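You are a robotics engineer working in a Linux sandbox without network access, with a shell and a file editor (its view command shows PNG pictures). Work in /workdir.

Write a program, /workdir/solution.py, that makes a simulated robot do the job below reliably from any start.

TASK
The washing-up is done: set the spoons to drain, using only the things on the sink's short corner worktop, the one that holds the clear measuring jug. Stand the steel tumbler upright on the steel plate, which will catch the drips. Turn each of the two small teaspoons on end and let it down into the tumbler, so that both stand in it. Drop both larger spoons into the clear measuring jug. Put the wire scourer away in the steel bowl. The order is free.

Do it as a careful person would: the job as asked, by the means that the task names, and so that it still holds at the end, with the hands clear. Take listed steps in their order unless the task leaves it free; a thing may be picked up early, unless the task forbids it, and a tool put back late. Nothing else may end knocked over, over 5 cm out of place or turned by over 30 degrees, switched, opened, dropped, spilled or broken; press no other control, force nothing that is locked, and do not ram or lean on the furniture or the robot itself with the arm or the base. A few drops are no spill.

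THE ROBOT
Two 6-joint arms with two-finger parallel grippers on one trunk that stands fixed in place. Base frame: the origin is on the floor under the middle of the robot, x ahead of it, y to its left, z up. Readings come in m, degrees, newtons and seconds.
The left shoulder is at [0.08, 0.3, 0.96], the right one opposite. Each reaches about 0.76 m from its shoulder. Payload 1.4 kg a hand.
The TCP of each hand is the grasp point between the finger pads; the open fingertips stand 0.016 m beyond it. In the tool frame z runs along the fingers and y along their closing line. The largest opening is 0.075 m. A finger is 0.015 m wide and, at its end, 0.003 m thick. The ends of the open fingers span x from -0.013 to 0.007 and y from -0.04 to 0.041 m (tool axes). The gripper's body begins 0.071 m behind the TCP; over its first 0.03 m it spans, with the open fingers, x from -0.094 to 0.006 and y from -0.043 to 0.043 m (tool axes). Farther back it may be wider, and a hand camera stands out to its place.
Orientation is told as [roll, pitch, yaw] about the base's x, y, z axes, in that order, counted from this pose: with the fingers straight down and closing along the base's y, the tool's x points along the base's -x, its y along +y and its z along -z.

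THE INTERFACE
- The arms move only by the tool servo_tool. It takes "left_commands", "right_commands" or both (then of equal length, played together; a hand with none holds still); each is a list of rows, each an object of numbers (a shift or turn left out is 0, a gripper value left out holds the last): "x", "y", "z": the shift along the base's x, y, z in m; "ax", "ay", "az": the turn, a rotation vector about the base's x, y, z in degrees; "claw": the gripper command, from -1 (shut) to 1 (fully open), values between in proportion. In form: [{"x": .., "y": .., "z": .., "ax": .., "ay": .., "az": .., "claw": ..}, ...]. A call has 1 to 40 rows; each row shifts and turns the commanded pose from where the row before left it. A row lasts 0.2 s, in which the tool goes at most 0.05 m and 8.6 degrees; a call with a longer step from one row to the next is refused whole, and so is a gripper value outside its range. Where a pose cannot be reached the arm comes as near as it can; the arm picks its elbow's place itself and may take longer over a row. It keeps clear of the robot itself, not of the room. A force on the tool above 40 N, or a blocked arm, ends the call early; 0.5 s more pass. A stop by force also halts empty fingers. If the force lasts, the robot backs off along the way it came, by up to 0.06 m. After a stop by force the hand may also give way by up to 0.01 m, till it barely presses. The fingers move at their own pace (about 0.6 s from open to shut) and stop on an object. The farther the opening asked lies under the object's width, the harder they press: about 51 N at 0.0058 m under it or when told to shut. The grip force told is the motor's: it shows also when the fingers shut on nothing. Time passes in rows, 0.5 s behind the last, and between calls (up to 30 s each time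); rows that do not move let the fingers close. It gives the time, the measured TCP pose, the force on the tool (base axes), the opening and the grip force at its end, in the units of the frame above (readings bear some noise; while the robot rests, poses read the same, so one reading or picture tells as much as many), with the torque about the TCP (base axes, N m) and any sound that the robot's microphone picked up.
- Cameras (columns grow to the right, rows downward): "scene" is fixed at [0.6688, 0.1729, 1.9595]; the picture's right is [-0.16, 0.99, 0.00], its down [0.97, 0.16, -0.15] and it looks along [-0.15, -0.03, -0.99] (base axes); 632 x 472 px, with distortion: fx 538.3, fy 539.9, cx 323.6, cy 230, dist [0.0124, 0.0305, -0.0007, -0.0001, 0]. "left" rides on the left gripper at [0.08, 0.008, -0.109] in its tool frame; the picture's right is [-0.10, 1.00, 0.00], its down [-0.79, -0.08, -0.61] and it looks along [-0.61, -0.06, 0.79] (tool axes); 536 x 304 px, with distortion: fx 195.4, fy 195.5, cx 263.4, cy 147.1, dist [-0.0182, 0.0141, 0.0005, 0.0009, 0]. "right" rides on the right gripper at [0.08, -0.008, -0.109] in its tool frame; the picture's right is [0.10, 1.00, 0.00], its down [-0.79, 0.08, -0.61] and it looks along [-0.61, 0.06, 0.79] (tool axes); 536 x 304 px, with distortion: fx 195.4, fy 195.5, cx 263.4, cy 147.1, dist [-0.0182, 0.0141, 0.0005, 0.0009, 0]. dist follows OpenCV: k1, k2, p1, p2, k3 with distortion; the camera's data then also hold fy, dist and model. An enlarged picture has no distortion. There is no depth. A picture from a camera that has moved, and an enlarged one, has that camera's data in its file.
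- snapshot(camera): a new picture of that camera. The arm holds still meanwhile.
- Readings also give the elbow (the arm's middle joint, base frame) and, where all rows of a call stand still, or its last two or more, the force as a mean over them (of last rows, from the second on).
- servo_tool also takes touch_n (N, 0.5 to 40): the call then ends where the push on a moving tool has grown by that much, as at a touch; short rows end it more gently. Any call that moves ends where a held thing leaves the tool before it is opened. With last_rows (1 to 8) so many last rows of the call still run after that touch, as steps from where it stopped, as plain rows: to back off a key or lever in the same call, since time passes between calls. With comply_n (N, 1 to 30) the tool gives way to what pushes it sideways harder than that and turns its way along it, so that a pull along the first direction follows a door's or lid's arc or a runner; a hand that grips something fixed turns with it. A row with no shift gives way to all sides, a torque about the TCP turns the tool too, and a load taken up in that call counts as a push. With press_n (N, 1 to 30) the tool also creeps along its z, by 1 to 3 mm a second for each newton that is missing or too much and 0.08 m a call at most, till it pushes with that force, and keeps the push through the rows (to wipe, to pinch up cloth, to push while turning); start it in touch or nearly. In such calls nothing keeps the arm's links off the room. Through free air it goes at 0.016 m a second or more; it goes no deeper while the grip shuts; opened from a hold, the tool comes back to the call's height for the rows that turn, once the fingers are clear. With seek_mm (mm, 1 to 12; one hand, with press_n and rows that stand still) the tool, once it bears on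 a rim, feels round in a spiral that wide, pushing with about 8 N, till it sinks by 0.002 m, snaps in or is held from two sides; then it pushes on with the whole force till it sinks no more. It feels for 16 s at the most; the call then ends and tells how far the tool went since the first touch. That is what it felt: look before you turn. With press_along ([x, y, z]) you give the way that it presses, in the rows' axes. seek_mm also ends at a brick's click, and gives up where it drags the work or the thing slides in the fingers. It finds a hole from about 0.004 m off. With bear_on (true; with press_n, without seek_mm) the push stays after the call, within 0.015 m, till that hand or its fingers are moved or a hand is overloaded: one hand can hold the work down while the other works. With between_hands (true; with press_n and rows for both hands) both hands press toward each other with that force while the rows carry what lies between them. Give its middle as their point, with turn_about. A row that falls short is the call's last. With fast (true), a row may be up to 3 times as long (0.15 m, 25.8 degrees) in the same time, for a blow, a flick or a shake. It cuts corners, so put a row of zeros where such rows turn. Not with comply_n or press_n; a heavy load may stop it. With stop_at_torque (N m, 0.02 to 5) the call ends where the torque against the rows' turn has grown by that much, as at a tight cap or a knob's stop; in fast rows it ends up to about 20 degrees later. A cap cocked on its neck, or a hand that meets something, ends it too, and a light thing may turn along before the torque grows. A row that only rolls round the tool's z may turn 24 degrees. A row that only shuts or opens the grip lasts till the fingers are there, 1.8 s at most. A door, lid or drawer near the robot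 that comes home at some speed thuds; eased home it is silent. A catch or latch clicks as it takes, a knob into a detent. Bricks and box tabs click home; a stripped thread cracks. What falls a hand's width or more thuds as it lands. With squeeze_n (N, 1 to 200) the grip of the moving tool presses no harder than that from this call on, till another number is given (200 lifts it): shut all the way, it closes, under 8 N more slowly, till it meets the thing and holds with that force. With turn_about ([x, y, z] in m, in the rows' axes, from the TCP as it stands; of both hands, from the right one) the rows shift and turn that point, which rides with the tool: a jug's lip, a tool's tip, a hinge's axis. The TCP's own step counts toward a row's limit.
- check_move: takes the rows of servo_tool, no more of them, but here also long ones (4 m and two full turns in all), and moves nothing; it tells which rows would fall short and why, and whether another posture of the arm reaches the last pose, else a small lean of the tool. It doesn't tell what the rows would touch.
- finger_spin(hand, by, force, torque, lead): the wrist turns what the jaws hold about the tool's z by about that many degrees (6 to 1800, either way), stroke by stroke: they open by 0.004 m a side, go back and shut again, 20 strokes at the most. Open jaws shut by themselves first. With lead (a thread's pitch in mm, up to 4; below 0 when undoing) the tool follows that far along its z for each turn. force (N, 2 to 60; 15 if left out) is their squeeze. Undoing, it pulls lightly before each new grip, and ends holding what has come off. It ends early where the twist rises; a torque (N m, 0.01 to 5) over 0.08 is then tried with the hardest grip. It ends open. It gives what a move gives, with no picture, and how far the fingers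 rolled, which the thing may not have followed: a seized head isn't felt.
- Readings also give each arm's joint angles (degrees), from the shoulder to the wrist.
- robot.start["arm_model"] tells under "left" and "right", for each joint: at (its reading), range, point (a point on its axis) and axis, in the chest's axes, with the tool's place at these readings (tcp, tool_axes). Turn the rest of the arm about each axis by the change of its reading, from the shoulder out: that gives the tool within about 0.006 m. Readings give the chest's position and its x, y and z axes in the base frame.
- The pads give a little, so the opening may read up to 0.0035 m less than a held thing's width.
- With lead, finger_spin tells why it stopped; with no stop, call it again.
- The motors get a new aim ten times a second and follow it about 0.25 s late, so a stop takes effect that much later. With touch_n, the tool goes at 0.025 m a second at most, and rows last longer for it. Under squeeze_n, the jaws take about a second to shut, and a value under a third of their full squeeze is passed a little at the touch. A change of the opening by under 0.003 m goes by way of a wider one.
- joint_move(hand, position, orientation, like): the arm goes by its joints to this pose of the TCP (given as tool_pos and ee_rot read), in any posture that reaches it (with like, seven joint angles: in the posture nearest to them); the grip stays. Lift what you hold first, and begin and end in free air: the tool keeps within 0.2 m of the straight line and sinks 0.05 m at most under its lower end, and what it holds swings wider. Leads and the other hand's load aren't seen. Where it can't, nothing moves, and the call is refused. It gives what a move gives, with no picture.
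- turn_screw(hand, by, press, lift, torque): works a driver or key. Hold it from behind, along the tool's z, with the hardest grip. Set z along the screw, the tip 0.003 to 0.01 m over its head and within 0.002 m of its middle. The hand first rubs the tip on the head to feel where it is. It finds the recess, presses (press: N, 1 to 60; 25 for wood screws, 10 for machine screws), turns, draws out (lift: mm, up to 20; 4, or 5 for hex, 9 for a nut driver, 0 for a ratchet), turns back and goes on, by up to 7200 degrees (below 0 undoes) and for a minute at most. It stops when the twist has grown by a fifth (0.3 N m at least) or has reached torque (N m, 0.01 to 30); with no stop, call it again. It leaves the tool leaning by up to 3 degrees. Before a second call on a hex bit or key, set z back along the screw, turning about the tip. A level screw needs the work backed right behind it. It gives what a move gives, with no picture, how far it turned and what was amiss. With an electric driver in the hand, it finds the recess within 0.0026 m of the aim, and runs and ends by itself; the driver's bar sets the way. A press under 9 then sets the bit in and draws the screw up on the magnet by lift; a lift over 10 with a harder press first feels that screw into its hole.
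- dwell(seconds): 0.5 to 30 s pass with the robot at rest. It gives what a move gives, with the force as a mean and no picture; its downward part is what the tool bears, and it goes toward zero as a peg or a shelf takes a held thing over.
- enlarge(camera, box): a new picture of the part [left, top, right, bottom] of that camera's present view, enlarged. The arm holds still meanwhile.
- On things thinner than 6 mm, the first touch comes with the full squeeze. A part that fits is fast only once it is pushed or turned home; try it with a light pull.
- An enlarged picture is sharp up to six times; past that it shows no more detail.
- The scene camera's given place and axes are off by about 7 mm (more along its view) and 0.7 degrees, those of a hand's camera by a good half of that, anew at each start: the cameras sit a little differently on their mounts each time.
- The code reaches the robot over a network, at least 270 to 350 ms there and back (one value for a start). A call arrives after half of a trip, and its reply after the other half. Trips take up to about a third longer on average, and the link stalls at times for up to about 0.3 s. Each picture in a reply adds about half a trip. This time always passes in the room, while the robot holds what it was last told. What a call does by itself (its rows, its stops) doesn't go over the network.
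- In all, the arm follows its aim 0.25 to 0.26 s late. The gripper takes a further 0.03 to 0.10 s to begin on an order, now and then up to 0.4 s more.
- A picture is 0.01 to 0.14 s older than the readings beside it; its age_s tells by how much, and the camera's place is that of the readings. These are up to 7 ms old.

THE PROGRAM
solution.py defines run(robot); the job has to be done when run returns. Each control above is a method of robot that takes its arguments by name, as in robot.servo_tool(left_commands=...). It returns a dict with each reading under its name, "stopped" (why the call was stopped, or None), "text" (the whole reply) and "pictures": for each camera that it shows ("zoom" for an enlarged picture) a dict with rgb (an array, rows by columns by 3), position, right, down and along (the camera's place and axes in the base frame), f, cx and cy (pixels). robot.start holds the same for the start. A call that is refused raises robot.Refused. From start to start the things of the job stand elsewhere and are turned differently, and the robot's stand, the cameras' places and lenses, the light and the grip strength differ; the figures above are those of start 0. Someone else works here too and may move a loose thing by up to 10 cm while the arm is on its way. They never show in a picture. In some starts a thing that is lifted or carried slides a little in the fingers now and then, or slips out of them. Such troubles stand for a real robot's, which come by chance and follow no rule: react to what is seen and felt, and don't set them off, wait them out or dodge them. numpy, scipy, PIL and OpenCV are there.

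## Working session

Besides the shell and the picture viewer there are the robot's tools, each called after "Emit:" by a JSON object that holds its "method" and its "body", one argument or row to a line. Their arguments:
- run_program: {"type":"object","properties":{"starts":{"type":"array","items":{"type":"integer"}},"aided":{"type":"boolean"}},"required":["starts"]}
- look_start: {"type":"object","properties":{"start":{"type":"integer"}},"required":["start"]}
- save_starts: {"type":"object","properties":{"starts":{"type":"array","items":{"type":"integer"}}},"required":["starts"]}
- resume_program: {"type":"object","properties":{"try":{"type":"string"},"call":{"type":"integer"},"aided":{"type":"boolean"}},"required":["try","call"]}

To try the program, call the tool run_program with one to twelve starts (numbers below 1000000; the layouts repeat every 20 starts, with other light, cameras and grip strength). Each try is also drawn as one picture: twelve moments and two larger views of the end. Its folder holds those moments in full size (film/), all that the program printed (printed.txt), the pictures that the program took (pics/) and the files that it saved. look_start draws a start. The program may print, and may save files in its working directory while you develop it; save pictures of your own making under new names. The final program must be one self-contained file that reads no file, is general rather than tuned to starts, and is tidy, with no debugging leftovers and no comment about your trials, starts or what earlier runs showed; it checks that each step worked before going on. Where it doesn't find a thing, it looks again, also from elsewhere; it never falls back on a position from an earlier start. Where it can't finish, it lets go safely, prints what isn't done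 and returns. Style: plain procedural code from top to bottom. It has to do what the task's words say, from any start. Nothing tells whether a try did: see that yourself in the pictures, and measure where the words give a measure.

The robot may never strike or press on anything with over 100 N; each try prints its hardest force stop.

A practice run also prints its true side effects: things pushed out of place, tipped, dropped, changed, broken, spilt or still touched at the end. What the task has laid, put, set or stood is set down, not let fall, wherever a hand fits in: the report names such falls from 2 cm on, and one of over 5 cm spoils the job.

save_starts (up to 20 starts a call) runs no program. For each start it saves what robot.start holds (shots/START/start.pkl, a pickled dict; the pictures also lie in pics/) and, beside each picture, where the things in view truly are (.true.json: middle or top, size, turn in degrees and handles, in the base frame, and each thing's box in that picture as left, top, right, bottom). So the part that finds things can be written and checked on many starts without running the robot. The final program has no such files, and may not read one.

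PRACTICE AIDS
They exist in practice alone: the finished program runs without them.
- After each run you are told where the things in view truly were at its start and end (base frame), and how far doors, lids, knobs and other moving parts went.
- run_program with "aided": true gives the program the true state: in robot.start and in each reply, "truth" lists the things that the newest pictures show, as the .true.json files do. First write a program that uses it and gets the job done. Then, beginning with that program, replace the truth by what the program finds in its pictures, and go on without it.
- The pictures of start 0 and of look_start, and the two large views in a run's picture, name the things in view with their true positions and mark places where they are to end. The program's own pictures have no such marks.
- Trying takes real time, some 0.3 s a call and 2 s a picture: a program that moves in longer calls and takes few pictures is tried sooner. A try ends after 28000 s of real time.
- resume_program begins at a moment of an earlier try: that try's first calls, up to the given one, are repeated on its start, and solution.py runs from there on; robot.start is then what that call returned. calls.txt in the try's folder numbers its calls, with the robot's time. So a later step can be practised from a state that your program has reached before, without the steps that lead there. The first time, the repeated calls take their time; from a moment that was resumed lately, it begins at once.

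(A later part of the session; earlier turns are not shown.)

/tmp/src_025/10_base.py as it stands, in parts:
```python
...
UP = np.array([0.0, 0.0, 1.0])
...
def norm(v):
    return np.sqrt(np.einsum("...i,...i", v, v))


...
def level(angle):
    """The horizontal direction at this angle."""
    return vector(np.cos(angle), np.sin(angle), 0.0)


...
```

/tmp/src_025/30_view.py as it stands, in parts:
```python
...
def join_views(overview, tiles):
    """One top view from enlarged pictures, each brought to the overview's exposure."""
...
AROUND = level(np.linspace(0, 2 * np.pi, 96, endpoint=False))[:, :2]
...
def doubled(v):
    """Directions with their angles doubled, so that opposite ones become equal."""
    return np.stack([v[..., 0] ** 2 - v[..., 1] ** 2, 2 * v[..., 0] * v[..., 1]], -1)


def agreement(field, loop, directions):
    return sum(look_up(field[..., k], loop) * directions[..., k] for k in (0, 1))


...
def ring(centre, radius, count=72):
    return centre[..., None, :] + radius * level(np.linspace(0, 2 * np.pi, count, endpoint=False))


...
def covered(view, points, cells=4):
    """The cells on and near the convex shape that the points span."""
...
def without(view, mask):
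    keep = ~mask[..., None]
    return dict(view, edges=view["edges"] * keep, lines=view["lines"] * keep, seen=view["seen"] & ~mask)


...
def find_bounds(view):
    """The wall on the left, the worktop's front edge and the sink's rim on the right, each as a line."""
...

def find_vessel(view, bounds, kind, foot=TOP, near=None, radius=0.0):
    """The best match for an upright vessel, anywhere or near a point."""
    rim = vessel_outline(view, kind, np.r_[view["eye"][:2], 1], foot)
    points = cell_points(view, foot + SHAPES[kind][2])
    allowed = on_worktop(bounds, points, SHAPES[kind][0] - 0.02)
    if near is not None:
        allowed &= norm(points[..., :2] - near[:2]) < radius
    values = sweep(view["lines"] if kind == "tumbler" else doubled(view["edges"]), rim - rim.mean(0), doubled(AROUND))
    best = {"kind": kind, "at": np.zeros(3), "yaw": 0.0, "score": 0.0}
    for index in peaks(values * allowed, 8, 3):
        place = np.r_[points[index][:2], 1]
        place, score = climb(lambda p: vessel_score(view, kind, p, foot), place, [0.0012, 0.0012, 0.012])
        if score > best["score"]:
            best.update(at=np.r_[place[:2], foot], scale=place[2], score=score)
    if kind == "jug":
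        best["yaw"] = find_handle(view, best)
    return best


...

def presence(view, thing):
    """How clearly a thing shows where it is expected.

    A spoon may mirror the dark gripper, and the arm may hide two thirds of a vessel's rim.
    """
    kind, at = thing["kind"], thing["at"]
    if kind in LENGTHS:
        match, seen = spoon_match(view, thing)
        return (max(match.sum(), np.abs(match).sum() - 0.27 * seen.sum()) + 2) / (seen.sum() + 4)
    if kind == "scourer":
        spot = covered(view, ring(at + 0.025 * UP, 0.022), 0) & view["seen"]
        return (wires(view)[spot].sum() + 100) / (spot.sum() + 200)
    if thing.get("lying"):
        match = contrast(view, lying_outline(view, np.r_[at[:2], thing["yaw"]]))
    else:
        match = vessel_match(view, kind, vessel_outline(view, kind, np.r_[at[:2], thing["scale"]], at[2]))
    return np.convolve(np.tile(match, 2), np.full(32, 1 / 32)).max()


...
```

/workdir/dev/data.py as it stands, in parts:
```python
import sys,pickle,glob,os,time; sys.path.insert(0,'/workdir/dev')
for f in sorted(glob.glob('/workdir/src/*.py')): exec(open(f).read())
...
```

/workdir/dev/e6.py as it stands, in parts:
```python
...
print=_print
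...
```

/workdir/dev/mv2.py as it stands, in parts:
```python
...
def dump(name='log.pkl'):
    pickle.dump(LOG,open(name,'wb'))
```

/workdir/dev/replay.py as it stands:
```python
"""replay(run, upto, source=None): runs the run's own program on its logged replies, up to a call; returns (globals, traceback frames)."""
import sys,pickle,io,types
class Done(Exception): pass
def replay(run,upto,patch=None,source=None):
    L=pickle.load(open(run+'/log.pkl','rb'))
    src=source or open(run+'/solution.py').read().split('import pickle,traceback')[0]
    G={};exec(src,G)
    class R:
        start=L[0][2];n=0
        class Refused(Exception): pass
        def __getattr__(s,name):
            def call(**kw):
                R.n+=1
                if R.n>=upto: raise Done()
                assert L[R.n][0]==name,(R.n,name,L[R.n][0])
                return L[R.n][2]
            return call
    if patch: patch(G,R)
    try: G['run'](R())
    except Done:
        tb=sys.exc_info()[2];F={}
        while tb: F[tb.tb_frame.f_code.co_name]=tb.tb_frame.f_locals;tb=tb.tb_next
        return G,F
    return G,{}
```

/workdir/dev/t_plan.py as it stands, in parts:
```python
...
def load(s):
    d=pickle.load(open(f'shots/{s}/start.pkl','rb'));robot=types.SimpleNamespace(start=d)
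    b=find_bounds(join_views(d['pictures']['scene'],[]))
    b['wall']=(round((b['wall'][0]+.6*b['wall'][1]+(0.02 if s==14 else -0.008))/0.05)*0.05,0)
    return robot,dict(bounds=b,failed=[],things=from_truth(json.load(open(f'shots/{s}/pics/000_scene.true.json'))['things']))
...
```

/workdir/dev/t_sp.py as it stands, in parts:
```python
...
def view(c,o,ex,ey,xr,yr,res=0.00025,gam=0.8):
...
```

```bash
cd /workdir && sed -n '1,150p' src/30_view.py; cat > /tmp/t122.py <<'EOF'
import sys;sys.path.insert(0,'/workdir/dev')
from replay import *
import numpy as np,cv2
views=[]
def patch(G,R):
    f=G['survey']
    def g(robot,before,hv=()):
        r=f(robot,before,hv);views.append((R.n,r));return r
    G['survey']=g
G,F=replay('/workdir/runs/038_start122',299,patch)
pickle.dump([(n,{k:s[k] for k in('view','things','bounds')}) for n,s in views],open('/tmp/v122.pkl','wb'))
ims=[]
for n,s in views[-4:]:
    v=s['view'];c=((np.array([0.638,0.351])-G['CORNER'])/G['CELL']).astype(int)
    im=np.exp(v['light'])[c[0]-110:c[0]+110,c[1]-100:c[1]+120];ims.append(cv2.resize(np.clip(im,0,255).astype(np.uint8),None,fx=2,fy=2))
    t=G['find_vessel'](v,s['bounds'],'tumbler',0.824,np.array([0.638,0.351,0.824]),0.015);print(n,t,G['presence'](v,t))
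cv2.imwrite('/workdir/view/t122.png',np.hstack(ims))
EOF
OMP_NUM_THREADS=1 python3 /tmp/t122.py
```

```text
# ---------------------------------------------------------------- top views

CELL = 0.001
CORNER = np.array([0.15, -0.25])
GRID = vector(CORNER[0] + CELL * np.arange(860)[:, None], CORNER[1] + CELL * np.arange(980), TOP)


def blur(image, sigma):
    return cv2.GaussianBlur(image.astype(np.float32), (0, 0), sigma)


def blur_where(image, mask, sigma):
    return blur(image * mask, sigma) / (blur(mask, sigma) + 1e-4)


def shrink(mask, cells):
    return cv2.erode(mask.astype(np.uint8), np.ones((2 * cells + 1,) * 2, np.uint8)) > 0


def rectify(picture, usable=None):
    """The picture's log brightness on the worktop's plane, and where it has any."""
    light = np.log(picture["rgb"].mean(2, dtype=np.float32) + 10)
    inside = np.zeros(light.shape, np.uint8)
    inside[2:-2, 2:-2] = 1 if usable is None else usable[2:-2, 2:-2]
    where = project(picture, GRID).astype(np.float32)
    return cv2.remap(light, where, None, cv2.INTER_CUBIC), cv2.remap(inside, where, None, cv2.INTER_NEAREST) > 0


def make_view(eye, light, seen):
    """A top view: brightness, its edges and thin bright lines (both up to 1 in length), and where they are known.

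    An edge points up the slope. A line is given by its normal, with the angle doubled.
    """
    smooth = blur_where(light, seen, 0.9)
    slope = np.dstack(np.gradient(smooth))
    (xx, xy), (_, yy) = np.gradient(slope[..., 0]), np.gradient(slope[..., 1])
    seen, bend = shrink(seen, 2), np.dstack([yy - xx, -2 * xy])
    return {"eye": np.array(eye), "light": light, "seen": seen,
            "edges": slope / (norm(slope)[..., None] + 0.06) * seen[..., None],
            "lines": bend / (norm(bend)[..., None] + 0.008) * seen[..., None]}


def join_views(overview, tiles):
    """One top view from enlarged pictures, each brought to the overview's exposure."""
    base, seen = rectify(overview)
    light = base.copy()
    for tile in tiles:
        part, inside = rectify(tile)
        inside &= seen
        part += blur_where(base - blur(part, 1.0), shrink(inside, 3), 14)
        light[inside] = part[inside]
    return make_view(overview["position"], light, seen)


def flatten(view, points):
    """The cells of the view at which points above the worktop show."""
    eye = view["eye"]
    spread = (eye[2] - TOP) / np.maximum(eye[2] - points[..., 2:], 1e-3)
    return (eye[:2] + (points[..., :2] - eye[:2]) * spread - CORNER) / CELL


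def raise_to(view, cells, height):
    """The points at this height that show at these cells."""
    eye = view["eye"]
    xy = eye[:2] + (CORNER + cells * CELL - eye[:2]) * (eye[2] - height) / (eye[2] - TOP)
    return vector(xy[..., 0], xy[..., 1], height)


def look_up(image, cells):
    return map_coordinates(image, np.moveaxis(cells, -1, 0), output=np.float32, order=1)


# ---------------------------------------------------------------- finding things

LEAST_SCORES = {"plate": 0.5, "bowl": 0.5, "jug": 0.42, "scourer": 0.4, "tumbler": 0.48, "spoon": 0.38, "teaspoon": 0.38}
SPOON_BOWL = np.abs(np.arange(80) - 39.5) < 16  # the bowl's points in a spoon's outline
AROUND = level(np.linspace(0, 2 * np.pi, 96, endpoint=False))[:, :2]


def outward(loop):
    """Outward normals of an anticlockwise loop."""
    along = unit(np.roll(loop, -1, -2) - np.roll(loop, 1, -2))
    return vector(along[..., 1], -along[..., 0])


def doubled(v):
    """Directions with their angles doubled, so that opposite ones become equal."""
    return np.stack([v[..., 0] ** 2 - v[..., 1] ** 2, 2 * v[..., 0] * v[..., 1]], -1)


def agreement(field, loop, directions):
    return sum(look_up(field[..., k], loop) * directions[..., k] for k in (0, 1))


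def contrast(view, loop):
    """For each point of a loop of cells, how clearly the view gets darker outward (-1 to 1)."""
    return agreement(view["edges"], loop, -outward(loop))


def ring(centre, radius, count=72):
    return centre[..., None, :] + radius * level(np.linspace(0, 2 * np.pi, count, endpoint=False))


def spoon_points(kind, share, side=0.0, face_down=False):
    """Points of a spoon in its own frame: x from its middle toward the bowl, z above the worktop."""
    width, height = np.interp(share, *SPOON_WIDTH), np.interp(share, *SPOON_HEIGHT)
    if face_down:
        width, height = np.minimum(width, 0.88 * width + 0.004), 0.072 + 0.053 * share - height
    return LENGTHS[kind] * vector(share - 0.5, side * width, height)


def spoon_outline(spoon):
    """Points round a lying spoon, or round each of many."""
    share = np.r_[0, 0.012, np.linspace(0.03, 0.66, 22), np.linspace(0.69, 0.97, 14), 0.985, 1]
    loop = np.vstack([spoon_points(spoon["kind"], share[::-side], side, spoon["face_down"]) for side in (-1, 1)])
    return spoon["at"][..., None, :] + loop @ back(about(2, spoon["yaw"]))


def spoon_match(view, spoon):
    """How clearly each point of a spoon's outline shows, and whether it is in view.

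    Off the dark worktop a spoon may be darker than what is round it.
    """
    loop = flatten(view, spoon_outline(spoon))
    match = contrast(view, loop)
    if "light_ground" in view:
        match = np.where(look_up(view["light_ground"], loop) > 0.5, 0.8 * np.abs(match), match)
    return match, look_up(view["seen"], loop)


def spoon_score(view, spoon):
    """Both the bowl and the handle have to match."""
    match, seen = spoon_match(view, spoon)
    parts = [match[..., part].sum(-1) / np.maximum(seen[..., part].sum(-1), 16) for part in (SPOON_BOWL, ~SPOON_BOWL)]
    return (np.mean(parts, 0) + np.min(parts, 0)) / 2


def vessel_outline(view, kind, place, foot):
    """The cells round an upright vessel at (x, y, scale): its rim, and the jug's foot where that sticks out."""
    foot_radius, rim_radius, height, _ = SHAPES[kind]
    x, y, scale = place[..., 0], place[..., 1], place[..., 2, None, None]
    base, rim = (flatten(view, ring(vector(x, y, foot + z), radius * scale, 96))
                 for radius, z in ((foot_radius, 0), (rim_radius, height)))
    sticks_out = np.sum((base - rim) * AROUND, -1, keepdims=True) > 0
    return np.where(sticks_out & (kind == "jug"), base, rim)


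def vessel_match(view, kind, outline):
    """How clearly each point of a vessel's outline shows. The tumbler's rim is a thin bright line."""
    if kind == "tumbler":
166 {'kind': 'tumbler', 'at': array([0.63838796, 0.35054859, 0.824     ]), 'yaw': 0.0, 'score': 0.6387788252285521, 'scale': np.float64(0.988)} 0.8721010854000453
215 {'kind': 'tumbler', 'at': array([0.63838796, 0.35054859, 0.824     ]), 'yaw': 0.0, 'score': 0.6402742682044614, 'scale': np.float64(0.988)} 0.8730157860197001
255 {'kind': 'tumbler', 'at': array([0.63778796, 0.35054859, 0.824     ]), 'yaw': 0.0, 'score': 0.4537739281439907, 'scale': np.float64(0.985)} 0.8695537949952306
297 {'kind': 'tumbler', 'at': array([0.63927014, 0.35178423, 0.824     ]), 'yaw': 0.0, 'score': 0.3739074675441865, 'scale': np.float64(1.021)} 0.610990399531046
```

View /workdir/view/t122.png

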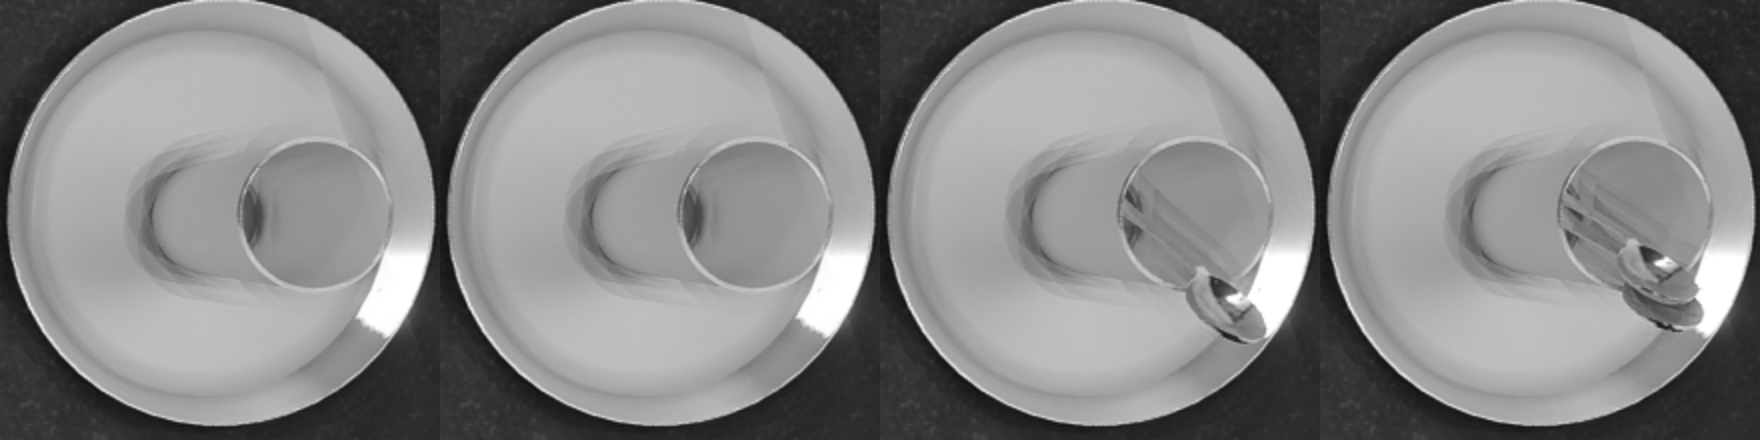

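```bash
cd /workdir && cat > /tmp/tstat.py <<'EOF'
import sys,pickle,glob,re
for f in sorted(glob.glob('/workdir/src/*.py')): exec(open(f).read())
rng=np.random.default_rng(0);out=[]
for d in sys.argv[2:]:
    L=pickle.load(open(d+'/log.pkl','rb'));S=[l for l in open(d+'/out.txt') if l.startswith('SURVEY')]
    views=[]
    for l in S:
        n=int(re.search(r' n(\d+) t',l).group(1));k=n
        while L[k][0]=='enlarge': k-=1
        m=re.search(r'tum\[(\d+), (-?\d+)\]([\d.]+)',l);p=re.search(r'pla\[(\d+), (-?\d+)\]',l)
        tea=int(re.search(r"'teaspoon': (\d)",l).group(1))
        views.append((k,n,m and np.array([int(m.group(1)),int(m.group(2)),824])/1e3,np.array([int(p.group(1)),int(p.group(2)),824])/1e3,tea))
    def mk(k,n): return join_views(L[k][2]['pictures']['scene'],[L[i][2]['pictures']['zoom'] for i in range(k+1,n+1)])
    k,n,t,p,_=views[0];v0=mk(k,n);b=find_bounds(v0)
    last=[x for x in views if x[2] is not None and norm(x[2]-x[3])<0.06]
    if not last: continue
    k,n=views[-1][:2];v=mk(k,n);at=last[0][2] if '122' in d else last[-1][2]
    f=find_vessel(v,b,'tumbler',0.824,at,0.015);out.append(('true',d,f['score'],presence(v,f)))
    for j in range(4):
        f=find_vessel(v0,b,'tumbler',0.824,p+0.04*rng.random()*level(rng.random()*7),0.015);out.append(('plate',d,f['score'],presence(v0,f) if f['score']>0 else 0))
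        f=find_vessel(v,b,'tumbler',0.82,np.array([0.36+0.15*rng.random(),0.05+0.35*rng.random(),0.82]),0.015);out.append(('top',d,f['score'],presence(v,f) if f['score']>0 else 0))
        f=find_vessel(v,b,'tumbler',0.824,at+(0.022+0.04*rng.random())*level(rng.random()*7),0.015);out.append(('near',d,f['score'],presence(v,f) if f['score']>0 else 0,norm((f['at']-at)[:2])))
pickle.dump(out,open(sys.argv[1],'wb'))
EOF
export OMP_NUM_THREADS=1 OPENBLAS_NUM_THREADS=1
(python3 /tmp/tstat.py /tmp/ts0.pkl runs/033_* runs/015_start113 runs/018_start122 runs/018_start127 runs/015_start116 & python3 /tmp/tstat.py /tmp/ts1.pkl runs/038_* runs/024_* runs/013_start13 runs/013_start5; wait)
python3 - <<'EOF'
import pickle,numpy as np
o=pickle.load(open('/tmp/ts0.pkl','rb'))+pickle.load(open('/tmp/ts1.pkl','rb'))
print('true',sorted((round(x[2],2),round(float(x[3]),2)) for x in o if x[0]=='true'))
for k in('plate','top','near'):
    v=np.array([x[2:4] for x in o if x[0]==k]);print(k,len(v),'score',np.percentile(v[:,0],[50,90,100]).round(2),'presence',np.percentile(v[:,1],[50,90,100]).round(2),sorted([(round(x[3],2),round(x[2],2),*[round(y,3) for y in x[4:]]) for x in o if x[0]==k])[-6:])
EOF
```

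```text
true [(0.38, 0.62), (0.42, 0.65), (0.45, 0.81), (0.52, 0.75), (0.53, 0.86), (0.54, 0.73), (0.55, 0.75), (0.56, 0.88), (0.57, 0.75), (0.57, 0.83), (0.58, 0.85), (0.61, 0.79), (0.61, 0.84), (0.62, 0.84), (0.63, 0.89), (0.65, 0.85), (0.66, 0.91), (0.67, 0.84), (0.67, 0.85), (0.68, 0.84), (0.68, 0.84), (0.69, 0.86), (0.72, 0.87), (0.74, 0.89), (0.75, 0.9), (0.78, 0.9), (0.84, 0.93), (0.84, 0.93)]
plate 112 score [0.08 0.17 0.2 ] presence [0.22 0.48 0.54] [(np.float64(0.5), 0.17), (np.float64(0.5), 0.17), (np.float64(0.5), 0.18), (np.float64(0.5), 0.18), (np.float64(0.54), 0.19), (np.float64(0.54), 0.2)]
top 112 score [0.22 0.27 0.31] presence [0.36 0.45 0.52] [(np.float64(0.45), 0.29), (np.float64(0.46), 0.29), (np.float64(0.47), 0.28), (np.float64(0.49), 0.3), (np.float64(0.5), 0.27), (np.float64(0.52), 0.31)]
near 112 score [0.22 0.28 0.41] presence [0.43 0.57 0.72] [(np.float64(0.62), 0.27, np.float64(0.042)), (np.float64(0.62), 0.29, np.float64(0.046)), (np.float64(0.63), 0.25, np.float64(0.033)), (np.float64(0.64), 0.27, np.float64(0.041)), (np.float64(0.7), 0.32, np.float64(0.02)), (np.float64(0.72), 0.39, np.float64(0.02))]
```

```bash
cd /workdir && python3 - <<'EOF'
s=open('/tmp/tstat.py').read()
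a=s.index("    f=find_vessel(v,b,'tumbler',0.824,at,0.015)");b=s.index("pickle.dump")
s=s[:a]+'''    vs=[mk(*x[:2]) for x in views if x[4]==1][:1]+[v]
    for name,floor in (('raw',-9),('clip',0)):
        def vessel_match(view,kind,outline): return np.maximum(agreement(view["lines"], outline, doubled(AROUND)),floor)
        for j,w in enumerate(vs):
            f=find_vessel(w,b,'tumbler',0.824,at,0.12);out.append((name,'true%d'%j,d,f['score'],norm((f['at']-at)[:2])))
            g=find_vessel(without(w,covered(w,ring(f['at']+0.092*UP,0.012),0)) if 0 else w,b,'tumbler',0.824,at+[-0.2,-0.1,0],0.1) if j else None
            if g: out.append((name,'top',d,g['score'],0))
        f=find_vessel(v0,b,'tumbler',0.824,at,0.12);out.append((name,'plate',d,f['score'],norm((f['at']-views[0][2])[:2])))
'''+s[b:]
open('/tmp/tstat2.py','w').write(s)
EOF
export OMP_NUM_THREADS=1 OPENBLAS_NUM_THREADS=1
(python3 /tmp/tstat2.py /tmp/ts0.pkl runs/033_* runs/015_start113 runs/018_start122 runs/018_start127 runs/015_start116 & python3 /tmp/tstat2.py /tmp/ts1.pkl runs/038_* runs/024_* runs/013_start13 runs/013_start5; wait)
python3 - <<'EOF'
import pickle,numpy as np
o=pickle.load(open('/tmp/ts0.pkl','rb'))+pickle.load(open('/tmp/ts1.pkl','rb'))
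for n in('raw','clip'):
  for k in('true0','true1','plate','top'):
    v=[x for x in o if x[:2]==(n,k)];print(n,k,sorted(round(x[3],2) for x in v), 'far',[(x[2][5:],round(x[4],3)) for x in v if k[0]=='t' and x[4]>0.01])
EOF
```

```text
raw true0 [0.45, 0.45, 0.48, 0.58, 0.59, 0.6, 0.61, 0.67, 0.67, 0.67, 0.67, 0.68, 0.69, 0.69, 0.69, 0.69, 0.69, 0.72, 0.72, 0.73, 0.76, 0.77, 0.78, 0.78, 0.78, 0.84, 0.85, 0.86] far []
raw true1 [0.37, 0.42, 0.45, 0.52, 0.53, 0.54, 0.55, 0.56, 0.57, 0.57, 0.57, 0.6, 0.61, 0.62, 0.63, 0.65, 0.66, 0.67, 0.67, 0.68, 0.68, 0.69, 0.72, 0.74, 0.75, 0.78, 0.84, 0.84] far []
raw plate [0.23, 0.23, 0.23, 0.23, 0.24, 0.24, 0.24, 0.25, 0.25, 0.25, 0.25, 0.25, 0.25, 0.25, 0.25, 0.25, 0.25, 0.25, 0.26, 0.26, 0.26, 0.26, 0.26, 0.27, 0.27, 0.3, 0.3, 0.31] far []
raw top [0.23, 0.24, 0.24, 0.24, 0.25, 0.25, 0.26, 0.26, 0.26, 0.26, 0.26, 0.26, 0.26, 0.26, 0.26, 0.26, 0.26, 0.26, 0.27, 0.27, 0.28, 0.28, 0.28, 0.28, 0.28, 0.28, 0.31, 0.31] far []
clip true0 [0.55, 0.57, 0.58, 0.66, 0.67, 0.68, 0.69, 0.7, 0.7, 0.7, 0.7, 0.71, 0.71, 0.72, 0.72, 0.72, 0.74, 0.74, 0.75, 0.75, 0.77, 0.78, 0.79, 0.8, 0.81, 0.84, 0.87, 0.87] far []
clip true1 [0.53, 0.53, 0.56, 0.58, 0.58, 0.6, 0.61, 0.61, 0.63, 0.63, 0.64, 0.64, 0.66, 0.67, 0.68, 0.69, 0.7, 0.7, 0.71, 0.71, 0.72, 0.73, 0.74, 0.77, 0.77, 0.81, 0.85, 0.86] far []
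clip plate [0.31, 0.31, 0.31, 0.32, 0.32, 0.34, 0.34, 0.34, 0.34, 0.35, 0.35, 0.35, 0.35, 0.35, 0.35, 0.35, 0.36, 0.36, 0.36, 0.36, 0.36, 0.36, 0.37, 0.38, 0.38, 0.38, 0.38, 0.4] far []
clip top [0.33, 0.35, 0.36, 0.36, 0.36, 0.36, 0.36, 0.36, 0.36, 0.37, 0.37, 0.37, 0.37, 0.37, 0.37, 0.37, 0.37, 0.38, 0.38, 0.38, 0.38, 0.39, 0.39, 0.39, 0.39, 0.4, 0.4, 0.41] far []
```

```bash
cd /workdir; ls; wc -l src/*.py; grep -n "def survey" -A70 src/*.py | head -150
```

```text
dev
final_025.bak
pics
runs
shots
solution.py
src
start0
view
  116 src/10_base.py
  194 src/20_arm.py
  476 src/30_view.py
  127 src/40_sight.py
  332 src/50_plan.py
  285 src/60_job.py
 1530 total
src/60_job.py:63:def survey(robot, before, hand_views=()):
src/60_job.py-64-    """The scene as it is now. What the scene camera does not show is looked for in the views from a hand."""
src/60_job.py-65-    view = look_down(robot, WORKTOP)
src/60_job.py-66-    scene = dict(before, view=view, things=[], carried=None, pattern=speckle(view["light"], view["seen"])[0],
src/60_job.py-67-                 bounds=before["bounds"] or find_bounds(view))
src/60_job.py-68-    for old in things_of(before, *TARGETS.values()):
src/60_job.py-69-        vessel = find_vessel(view, scene["bounds"], old["kind"], old["at"][2], old["at"], 0.015)
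src/60_job.py-70-        if vessel["score"] > 0.8 * LEAST_SCORES[old["kind"]]:
src/60_job.py-71-            scene["things"].append(vessel)
src/60_job.py-72-    find_things(view, scene, before["things"])
src/60_job.py-73-    for hand_view in hand_views:
src/60_job.py-74-        if lacking(scene):
src/60_job.py-75-            find_things(hand_view, scene, before["things"])
src/60_job.py-76-    for tumbler in things_of(scene, "tumbler"):
src/60_job.py-77-        tumbler["at"][2] = TOP + SHAPES["plate"][3] * at_target(scene, tumbler)
src/60_job.py-78-    for kind in LENGTHS:
src/60_job.py-79-        count_spoons(scene, before, kind)
src/60_job.py-80-    return scene
src/60_job.py-81-
src/60_job.py-82-
src/60_job.py-83-def look_around(arm, scene):
src/60_job.py-84-    """Looks with the hand's camera from many poses, which calibrates the arm, and then surveys the scene anew."""
src/60_job.py-85-    for place in [] if arm["sightings"] else FACING_WALL[arm["side"]]:
src/60_job.py-86-        if attempt(travel, arm, scene, joints_for(arm, around_shoulder(arm, *place))) and measure_mount(arm):
src/60_job.py-87-            break
src/60_job.py-88-    views = []
src/60_job.py-89-    for place in OVERLOOKS[arm["side"]]:
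src/60_job.py-90-        goal = joints_for(arm, around_shoulder(arm, *place))
src/60_job.py-91-        if clearance(arm, scene, goal, hand_shape(arm, WIDEST)) > 0.025 and attempt(travel, arm, scene, goal):
src/60_job.py-92-            view = look_from_hand(arm, scene["pattern"])
src/60_job.py-93-            if arm["sightings"]:
src/60_job.py-94-                views.append(view)
src/60_job.py-95-    park(arm, scene)
src/60_job.py-96-    return survey(arm["robot"], scene, views[::-1])
src/60_job.py-97-
src/60_job.py-98-
src/60_job.py-99-# ---------------------------------------------------------------- taking and putting
src/60_job.py-100-
src/60_job.py-101-# The stops on the way to a grasp: the distance left, the step, the tolerance along the tool's axes, and the
src/60_job.py-102-# most corrections. There are few at the last stop, where the fingertips may touch the worktop.
src/60_job.py-103-APPROACH = ((0.05, STEADY, 0.004, 4), (0.035, SLOW, (0.004, 0.001, 0.01), 4), (0.012, SLOW, (0.004, 0.0015, 0.01), 4),
src/60_job.py-104-            (0, SLOW, (0.004, 0.003, 0.0012), 2))
src/60_job.py-105-LEAST_PRESENCE = {"plate": 0.3, "bowl": 0.3, "jug": 0.3, "scourer": 0.12, "tumbler": 0.2, "spoon": 0.18, "teaspoon": 0.18}
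src/60_job.py-106-
src/60_job.py-107-
src/60_job.py-108-def check_place(arm, scene, thing, view=None, margin=0.0):
src/60_job.py-109-    """Raises RuntimeError if a thing no longer shows where it was.
src/60_job.py-110-
src/60_job.py-111-    If it was missed there before and then found again, it is only hard to see past the hand.
src/60_job.py-112-    """
src/60_job.py-113-    if thing["kind"] in TARGETS.values() and not lies(thing):
src/60_job.py-114-        view = look_down(arm["robot"], thing["at"])
src/60_job.py-115-    shows = presence(view or look_from_hand(arm), thing) > LEAST_PRESENCE[thing["kind"]] + margin
src/60_job.py-116-    if not shows and not any(same_place(thing, other) for other in scene["missed"]):
src/60_job.py-117-        scene["missed"].append(thing)
src/60_job.py-118-        raise RuntimeError(f"the {thing['kind']} no longer shows where it was")
src/60_job.py-119-
src/60_job.py-120-
src/60_job.py-121-def check_not_moved(arm, scene, vessel):
src/60_job.py-122-    """Raises RuntimeError if a vessel, which the hand may well hide, shows clearly at another place."""
src/60_job.py-123-    view = unexplained(look_down(arm["robot"], vessel["at"]), apart_from(scene, vessel), "plate")
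src/60_job.py-124-    found = find_vessel(view, scene["bounds"], vessel["kind"], vessel["at"][2], vessel["at"], 0.12)
src/60_job.py-125-    if (found["score"] > LEAST_SCORES[vessel["kind"]] and norm(found["at"] - vessel["at"]) > 0.015
src/60_job.py-126-            and presence(view, vessel) < 0.4):
src/60_job.py-127-        raise RuntimeError(f"the {vessel['kind']} has been moved")
src/60_job.py-128-
src/60_job.py-129-
src/60_job.py-130-def loaded(hold):
src/60_job.py-131-    return "lifted" in hold and 0.002 < hold["arm"]["opening"] < hold["opening"] - 0.003
src/60_job.py-132-
src/60_job.py-133-
```

```bash
cd /workdir; cat src/10_base.py src/20_arm.py
```

```text
"""Sets the spoons to drain.

The scene camera's enlarged pictures are joined into a top view of the worktop, in which the things are
found by their outlines. The hand cameras are located on that view by the worktop's speckle, and this
calibrates the arms. Grasps and releases are chosen for reach and clearance. Every round begins with a
new look, so whatever was moved or dropped meanwhile is dealt with where it then is.
"""
import contextlib
import itertools

import cv2
import numpy as np
from scipy.ndimage import map_coordinates
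from scipy.optimize import least_squares
from scipy.spatial.transform import Rotation

# Lengths are in m and angles in radians. A pose is a pair (position, rotation matrix).
DEG = np.pi / 180
UP = np.array([0.0, 0.0, 1.0])
TOP = 0.82  # height of the worktop

# Round things: radius at the foot, radius at the rim, height, thickness of the floor.
SHAPES = {
    "plate": (0.088, 0.105, 0.020, 0.004),
    "bowl": (0.038, 0.067, 0.051, 0.006),
    "jug": (0.048, 0.0605, 0.145, 0.006),
    "tumbler": (0.0285, 0.0345, 0.092, 0.004),
    "scourer": (0.034, 0.034, 0.035, 0.0),
}
# Spoons: length, and half width and height along it from the handle's end, as shares of the length.
LENGTHS = {"spoon": 0.189, "teaspoon": 0.140}
SPOON_WIDTH = ([0, 0.01, 0.03, 0.06, 0.2, 0.4, 0.62, 0.67, 0.70, 0.74, 0.79, 0.84, 0.90, 0.95, 0.98, 1],
               [0.005, 0.02, 0.032, 0.034, 0.031, 0.022, 0.0145, 0.017, 0.04, 0.075, 0.097, 0.103, 0.092, 0.065,
                0.04, 0.012])
SPOON_HEIGHT = ([0, 0.1, 0.2, 0.365, 0.5, 0.64, 0.7, 0.84, 1],
                [0.03, 0.015, 0.02, 0.05, 0.078, 0.098, 0.09, 0.065, 0.035])


# ---------------------------------------------------------------- geometry

def norm(v):
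    return np.sqrt(np.einsum("...i,...i", v, v))


def unit(v):
    return v / (norm(v)[..., None] + 1e-12)


def vector(*parts):
    return np.stack(np.broadcast_arrays(*parts), -1).astype(float)


def level(angle):
    """The horizontal direction at this angle."""
    return vector(np.cos(angle), np.sin(angle), 0.0)


def bearing(v):
    return np.arctan2(v[..., 1], v[..., 0])


def combinations(*choices):
    """One array for each of the choices, holding all their combinations."""
    return np.array(list(itertools.product(*choices)), float).T


def about(axis, angle):
    """Rotations about the x, y or z axis (0, 1, 2)."""
    i, j = (axis + 1) % 3, (axis + 2) % 3
    R = np.zeros(np.shape(angle) + (3, 3))
    R[..., axis, axis] = 1
    R[..., i, i] = R[..., j, j] = np.cos(angle)
    R[..., j, i] = np.sin(angle)
    R[..., i, j] = -np.sin(angle)
    return R


def turn(rotation_vector):
    return Rotation.from_rotvec(rotation_vector).as_matrix()


def turn_of(R):
    return Rotation.from_matrix(R).as_rotvec()


def back(R):
    return np.swapaxes(R, -1, -2)


def attitude(heading, pitch, roll=0.0):
    """The tool pointing along the heading and by pitch below the horizontal."""
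    return about(2, heading) @ about(1, np.pi / 2 + pitch) @ about(2, roll)


def camera_axes(picture):
    u, _, v = np.linalg.svd(np.array([picture["right"], picture["down"], picture["along"]]).T)
    return u @ v


def posed(picture, position, axes):
    """The same picture, taken from another place."""
    return dict(picture, position=position, right=axes[:, 0], down=axes[:, 1], along=axes[:, 2])


def project(picture, points):
    """Columns and rows at which the points show."""
    rel = points - picture["position"]
    depth = np.maximum(rel @ picture["along"], 1e-3)
    x, y = np.clip(rel @ picture["right"] / depth, -3, 3), np.clip(rel @ picture["down"] / depth, -3, 3)
    k1, k2, p1, p2, k3 = picture.get("dist", np.zeros(5))
    r2 = x * x + y * y
    gain = 1 + r2 * (k1 + r2 * (k2 + r2 * k3))
    x, y = x * gain + 2 * p1 * x * y + p2 * (r2 + 2 * x * x), y * gain + p1 * (r2 + 2 * y * y) + 2 * p2 * x * y
    return vector(picture["f"] * x + picture["cx"], picture.get("fy", picture["f"]) * y + picture["cy"])


# ---------------------------------------------------------------- the arms

SHOULDERS = {"left": np.array([0.06, 0.3, 0.96]), "right": np.array([0.06, -0.3, 0.96])}
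UPPER_ARM, FOREARM, WRIST, HAND = np.array([[0, 0, 0.264], [-0.06, 0, 0.245], [0, 0, 0.0739], [0.044, 0, 0.1664]])
JOINT_RANGES = np.array([[-85, -45, 24, -80, -78, -108], [85, 112, 168, 80, 78, 108]]) * DEG
WIDEST = 0.075
# How far the true arm may differ from its readings: the joints' zeros, the wrist's sag, the tool's shift and
# turn, and the shift, turn and scale of the top view about its middle.
ERROR_SIZES = np.r_[np.array([1, 1, 1.5, 5, 1, 4, 0.6]) * DEG, [0.008] * 3, [0.007] * 3, [0.025] * 3, [0.012] * 3, 0.01]
MIDDLE = np.array([0.5, 0.2, TOP])


def links(side, q):
    """The places of the elbow, the wrist and the wrist's motor, and the tool's pose, for joint angles."""
    swing = about(2, q[..., 0])
    upper, fore, wrist = (swing @ about(1, q[..., 1:end].sum(-1)) for end in (2, 3, 4))
    hand = wrist @ about(0, -q[..., 4]) @ about(2, q[..., 5])
    elbow = SHOULDERS[side] + swing @ [0.02, 0, 0] + upper @ UPPER_ARM
    knuckle = elbow + fore @ FOREARM
    motor = knuckle + wrist @ (WRIST - [0.068, 0, 0])
    return np.stack([elbow, knuckle, motor], -2), (knuckle + wrist @ WRIST + hand @ HAND, hand)


def solve_joints(side, pose):
    """Joint angles for a pose; out of reach they come with the elbow stretched beyond its range."""
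    position, R = pose
    wrist = position - R @ HAND - SHOULDERS[side]
    swing = bearing(wrist)
    local = about(2, -swing) @ R
    pitch = np.arctan2(local[..., 0, 2], local[..., 2, 2]) % (2 * np.pi)
    out, up = norm(wrist[..., :2]) - 0.02 - WRIST[2] * np.sin(pitch), wrist[..., 2] - WRIST[2] * np.cos(pitch)
    a, b = norm(UPPER_ARM), norm(FOREARM)
    bend = np.arccos(np.clip((out ** 2 + up ** 2 - a ** 2 - b ** 2) / (2 * a * b), -1, 1))
    lean = np.arctan2(out, up) - np.arctan2(b * np.sin(bend), a + b * np.cos(bend))
    elbow = bend + np.arctan2(-FOREARM[0], FOREARM[2])
    return vector(swing, lean, elbow, pitch - lean - elbow, np.arcsin(np.clip(local[..., 1, 2], -1, 1)),
                  np.arctan2(local[..., 1, 0], local[..., 1, 1]))


def spare_range(q):
    """The angle by which the joint nearest to its limit is short of it."""
    return np.minimum(q - JOINT_RANGES[0], JOINT_RANGES[1] - q).min(-1)


def joint_errors(errors, q):
    return errors[:6] + errors[6] * np.sin(q[..., 1:4].sum(-1, keepdims=True)) * np.eye(6)[3]


def pose_at(arm, q):
    """Where the tool is in the top view's frame when the joints read q."""
    errors = arm["errors"]
    position, R = links(arm["side"], q + joint_errors(errors, q))[1]
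    tilt = turn(errors[16:19])
    position = MIDDLE + errors[13:16] + (1 + errors[19]) * (position + R @ errors[7:10] - MIDDLE) @ tilt.T
    return position, tilt @ R @ turn(errors[10:13])


def camera_at(arm, q):
    position, R = pose_at(arm, q)
    return position + (1 + arm["errors"][19]) * R @ arm["mount"][0], R @ arm["mount"][1]


def joints_for(arm, pose):
    """The inverse of pose_at."""
    errors = arm["errors"]
    tilt = turn(errors[16:19])
    R = tilt.T @ pose[1] @ turn(errors[10:13]).T
    position = MIDDLE + (pose[0] - MIDDLE - errors[13:16]) @ tilt / (1 + errors[19]) - R @ errors[7:10]
    q = solve_joints(arm["side"], (position, R))
    return q - joint_errors(errors, q)


def tool_pose(arm):
    return pose_at(arm, arm["joints"])


def read_pose(reply, side):
    R = Rotation.from_euler("xyz", reply[side + "_ee_rot"], degrees=True).as_matrix() @ about(1, np.pi)
    return np.array(reply[side + "_tool_pos"]), R


def read_arm(arm, reply):
    """The joint angles are worked out from the tool's pose, which is told more finely."""
    arm["joints"] = solve_joints(arm["side"], read_pose(reply, arm["side"]))
    arm["opening"] = reply[arm["side"] + "_gripper_width"]


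def make_arm(robot, side):
    arm = {"robot": robot, "side": side, "errors": np.zeros(len(ERROR_SIZES)), "sightings": []}
    read_arm(arm, robot.start)
    arm["aim"] = arm["joints"]
    picture, (position, R) = robot.start["pictures"][side], read_pose(robot.start, side)
    arm["mount"] = (R.T @ (picture["position"] - position), R.T @ camera_axes(picture))
    return arm


def around_shoulder(arm, heading, distance, height, pitch, roll=0.0):
    """A pose that points away from the shoulder; its angles are given in degrees."""
    position = SHOULDERS[arm["side"]] + distance * level(heading * DEG)
    return np.r_[position[:2], height], attitude(heading * DEG, pitch * DEG, roll * DEG)


# ---------------------------------------------------------------- moving

FAST, STEADY, SLOW = 0.04, 0.024, 0.008  # the longest step of a row
# The least by which each joint trails its aim when it turns forward and backward.
LAG = np.array([[0.1, 0.55, -0.1, 0.3, 0.2, 0.25], [0, -0.55, -0.4, -0.1, -0.25, -0.15]]) * DEG


def servo(arm, rows):
    """Plays rows. A call that is refused or cut short sets the aim to where the arm is and raises RuntimeError."""
    robot, side = arm["robot"], arm["side"]
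    for first in range(0, len(rows), 40):
        try:
            reply = robot.servo_tool(**{side + "_commands": rows[first:first + 40]})
            trouble = reply["stopped"] or ("a row fell short" if "out of reach" in reply["text"] else None)
        except robot.Refused as refusal:
            reply, trouble = robot.dwell(seconds=0.5), refusal
        read_arm(arm, reply)
        if trouble:
            arm["aim"] = arm["joints"]
            with contextlib.suppress(robot.Refused):
                read_arm(arm, robot.joint_move(hand=side, position=reply[side + "_tool_pos"],
                                               orientation=reply[side + "_ee_rot"], like=reply[side + "_joint angles"]))
            raise RuntimeError(f"the {side} arm stopped: {trouble}")


def steps_of(arm, path):
    """The shifts and turns of the tool from each point of a path of joint angles to the next."""
    positions, R = links(arm["side"], path)[1]
    return np.diff(positions, axis=0), turn_of(R[1:] @ back(R[:-1]))


def follow(arm, path, step):
    """Moves the aim along a path of joint angles, starting and ending softly. A stretched arm is left to settle."""
    path = np.vstack([arm["aim"], path])
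    shifts, turns = steps_of(arm, path)
    done = np.r_[0, np.cumsum(np.maximum(norm(shifts) / step, norm(turns) / min(7.5 * DEG, step / 0.2)) + 1e-6)]
    time = np.linspace(0, 1, int(1.3 * done[-1]) + 2)
    share = 0.5 * time + 0.5 * time ** 2 * (3 - 2 * time)
    shifts, turns = steps_of(arm, vector(*(np.interp(share * done[-1], done, angles) for angles in path.T)))
    arm["aim"] = path[-1]
    rows = [dict(zip(("x", "y", "z", "ax", "ay", "az"), row)) for row in np.c_[shifts, turns / DEG].tolist()]
    servo(arm, rows + [{}] * (6 if path[-1, 2] < 45 * DEG else 0))


def set_opening(arm, opening):
    servo(arm, [{"claw": float(2 * opening / WIDEST - 1)}, {}, {}])


def through(*stations, count=24):
    """A path of joint angles with straight stretches between the stations."""
    return np.vstack([np.linspace(a, b, count) for a, b in zip(stations, stations[1:])])


def straight(start, end, count=12):
    """Poses on the straight line between two poses, or between each pair of many."""
    share = np.linspace(0, 1, count).reshape((-1,) + (1,) * start[0].ndim)
    turns = share * turn_of(end[1] @ back(start[1]))
    return (start[0] + share * (end[0] - start[0]),
            turn(turns.reshape(-1, 3)).reshape(turns.shape + (3,)) @ start[1])


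def slide_to(arm, pose, step):
    """Moves the tool straight to a pose, allowing for the joints' lag behind their aim."""
    path = joints_for(arm, straight(tool_pose(arm), pose))
    if spare_range(path[-1]) < -4 * DEG:
        raise RuntimeError("a pose is out of reach")
    lag, way = arm["aim"] - arm["joints"], path[-1] - path[len(path) // 2]
    lag = np.select([way > 0.05 * DEG, way < -0.05 * DEG], [np.maximum(lag, LAG[0]), np.minimum(lag, LAG[1])], lag)
    follow(arm, path + np.clip(lag, -2.5 * DEG, 2.5 * DEG), step)


def held_up(arm):
    """How far the tool is above its aim. In free air that is no more than the joints' lag."""
    return steps_of(arm, np.array([arm["aim"], arm["joints"]]))[0][0, 2]


def settle(arm, pose, tolerance, tries=4):
    """Corrects the aim until the tool is at the pose, within a tolerance along each of the tool's axes."""
    for _ in range(tries):
        if np.all(np.abs((pose[0] - tool_pose(arm)[0]) @ pose[1]) < tolerance):
            break
        slide_to(arm, pose, SLOW)


def lower(arm, end):
    """Lowers the load in short steps until the tool is at a pose or the load stands on something."""
    start = tool_pose(arm)
    for done, pose in enumerate(list(zip(*straight(start, end, 2 + int(norm(end[0] - start[0]) / 0.015))))[1:]):
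        slide_to(arm, pose, SLOW)
        if done and held_up(arm) > 0.016 and tool_pose(arm)[0][2] > pose[0][2] + 0.006:
            follow(arm, arm["joints"], SLOW)
            break
```

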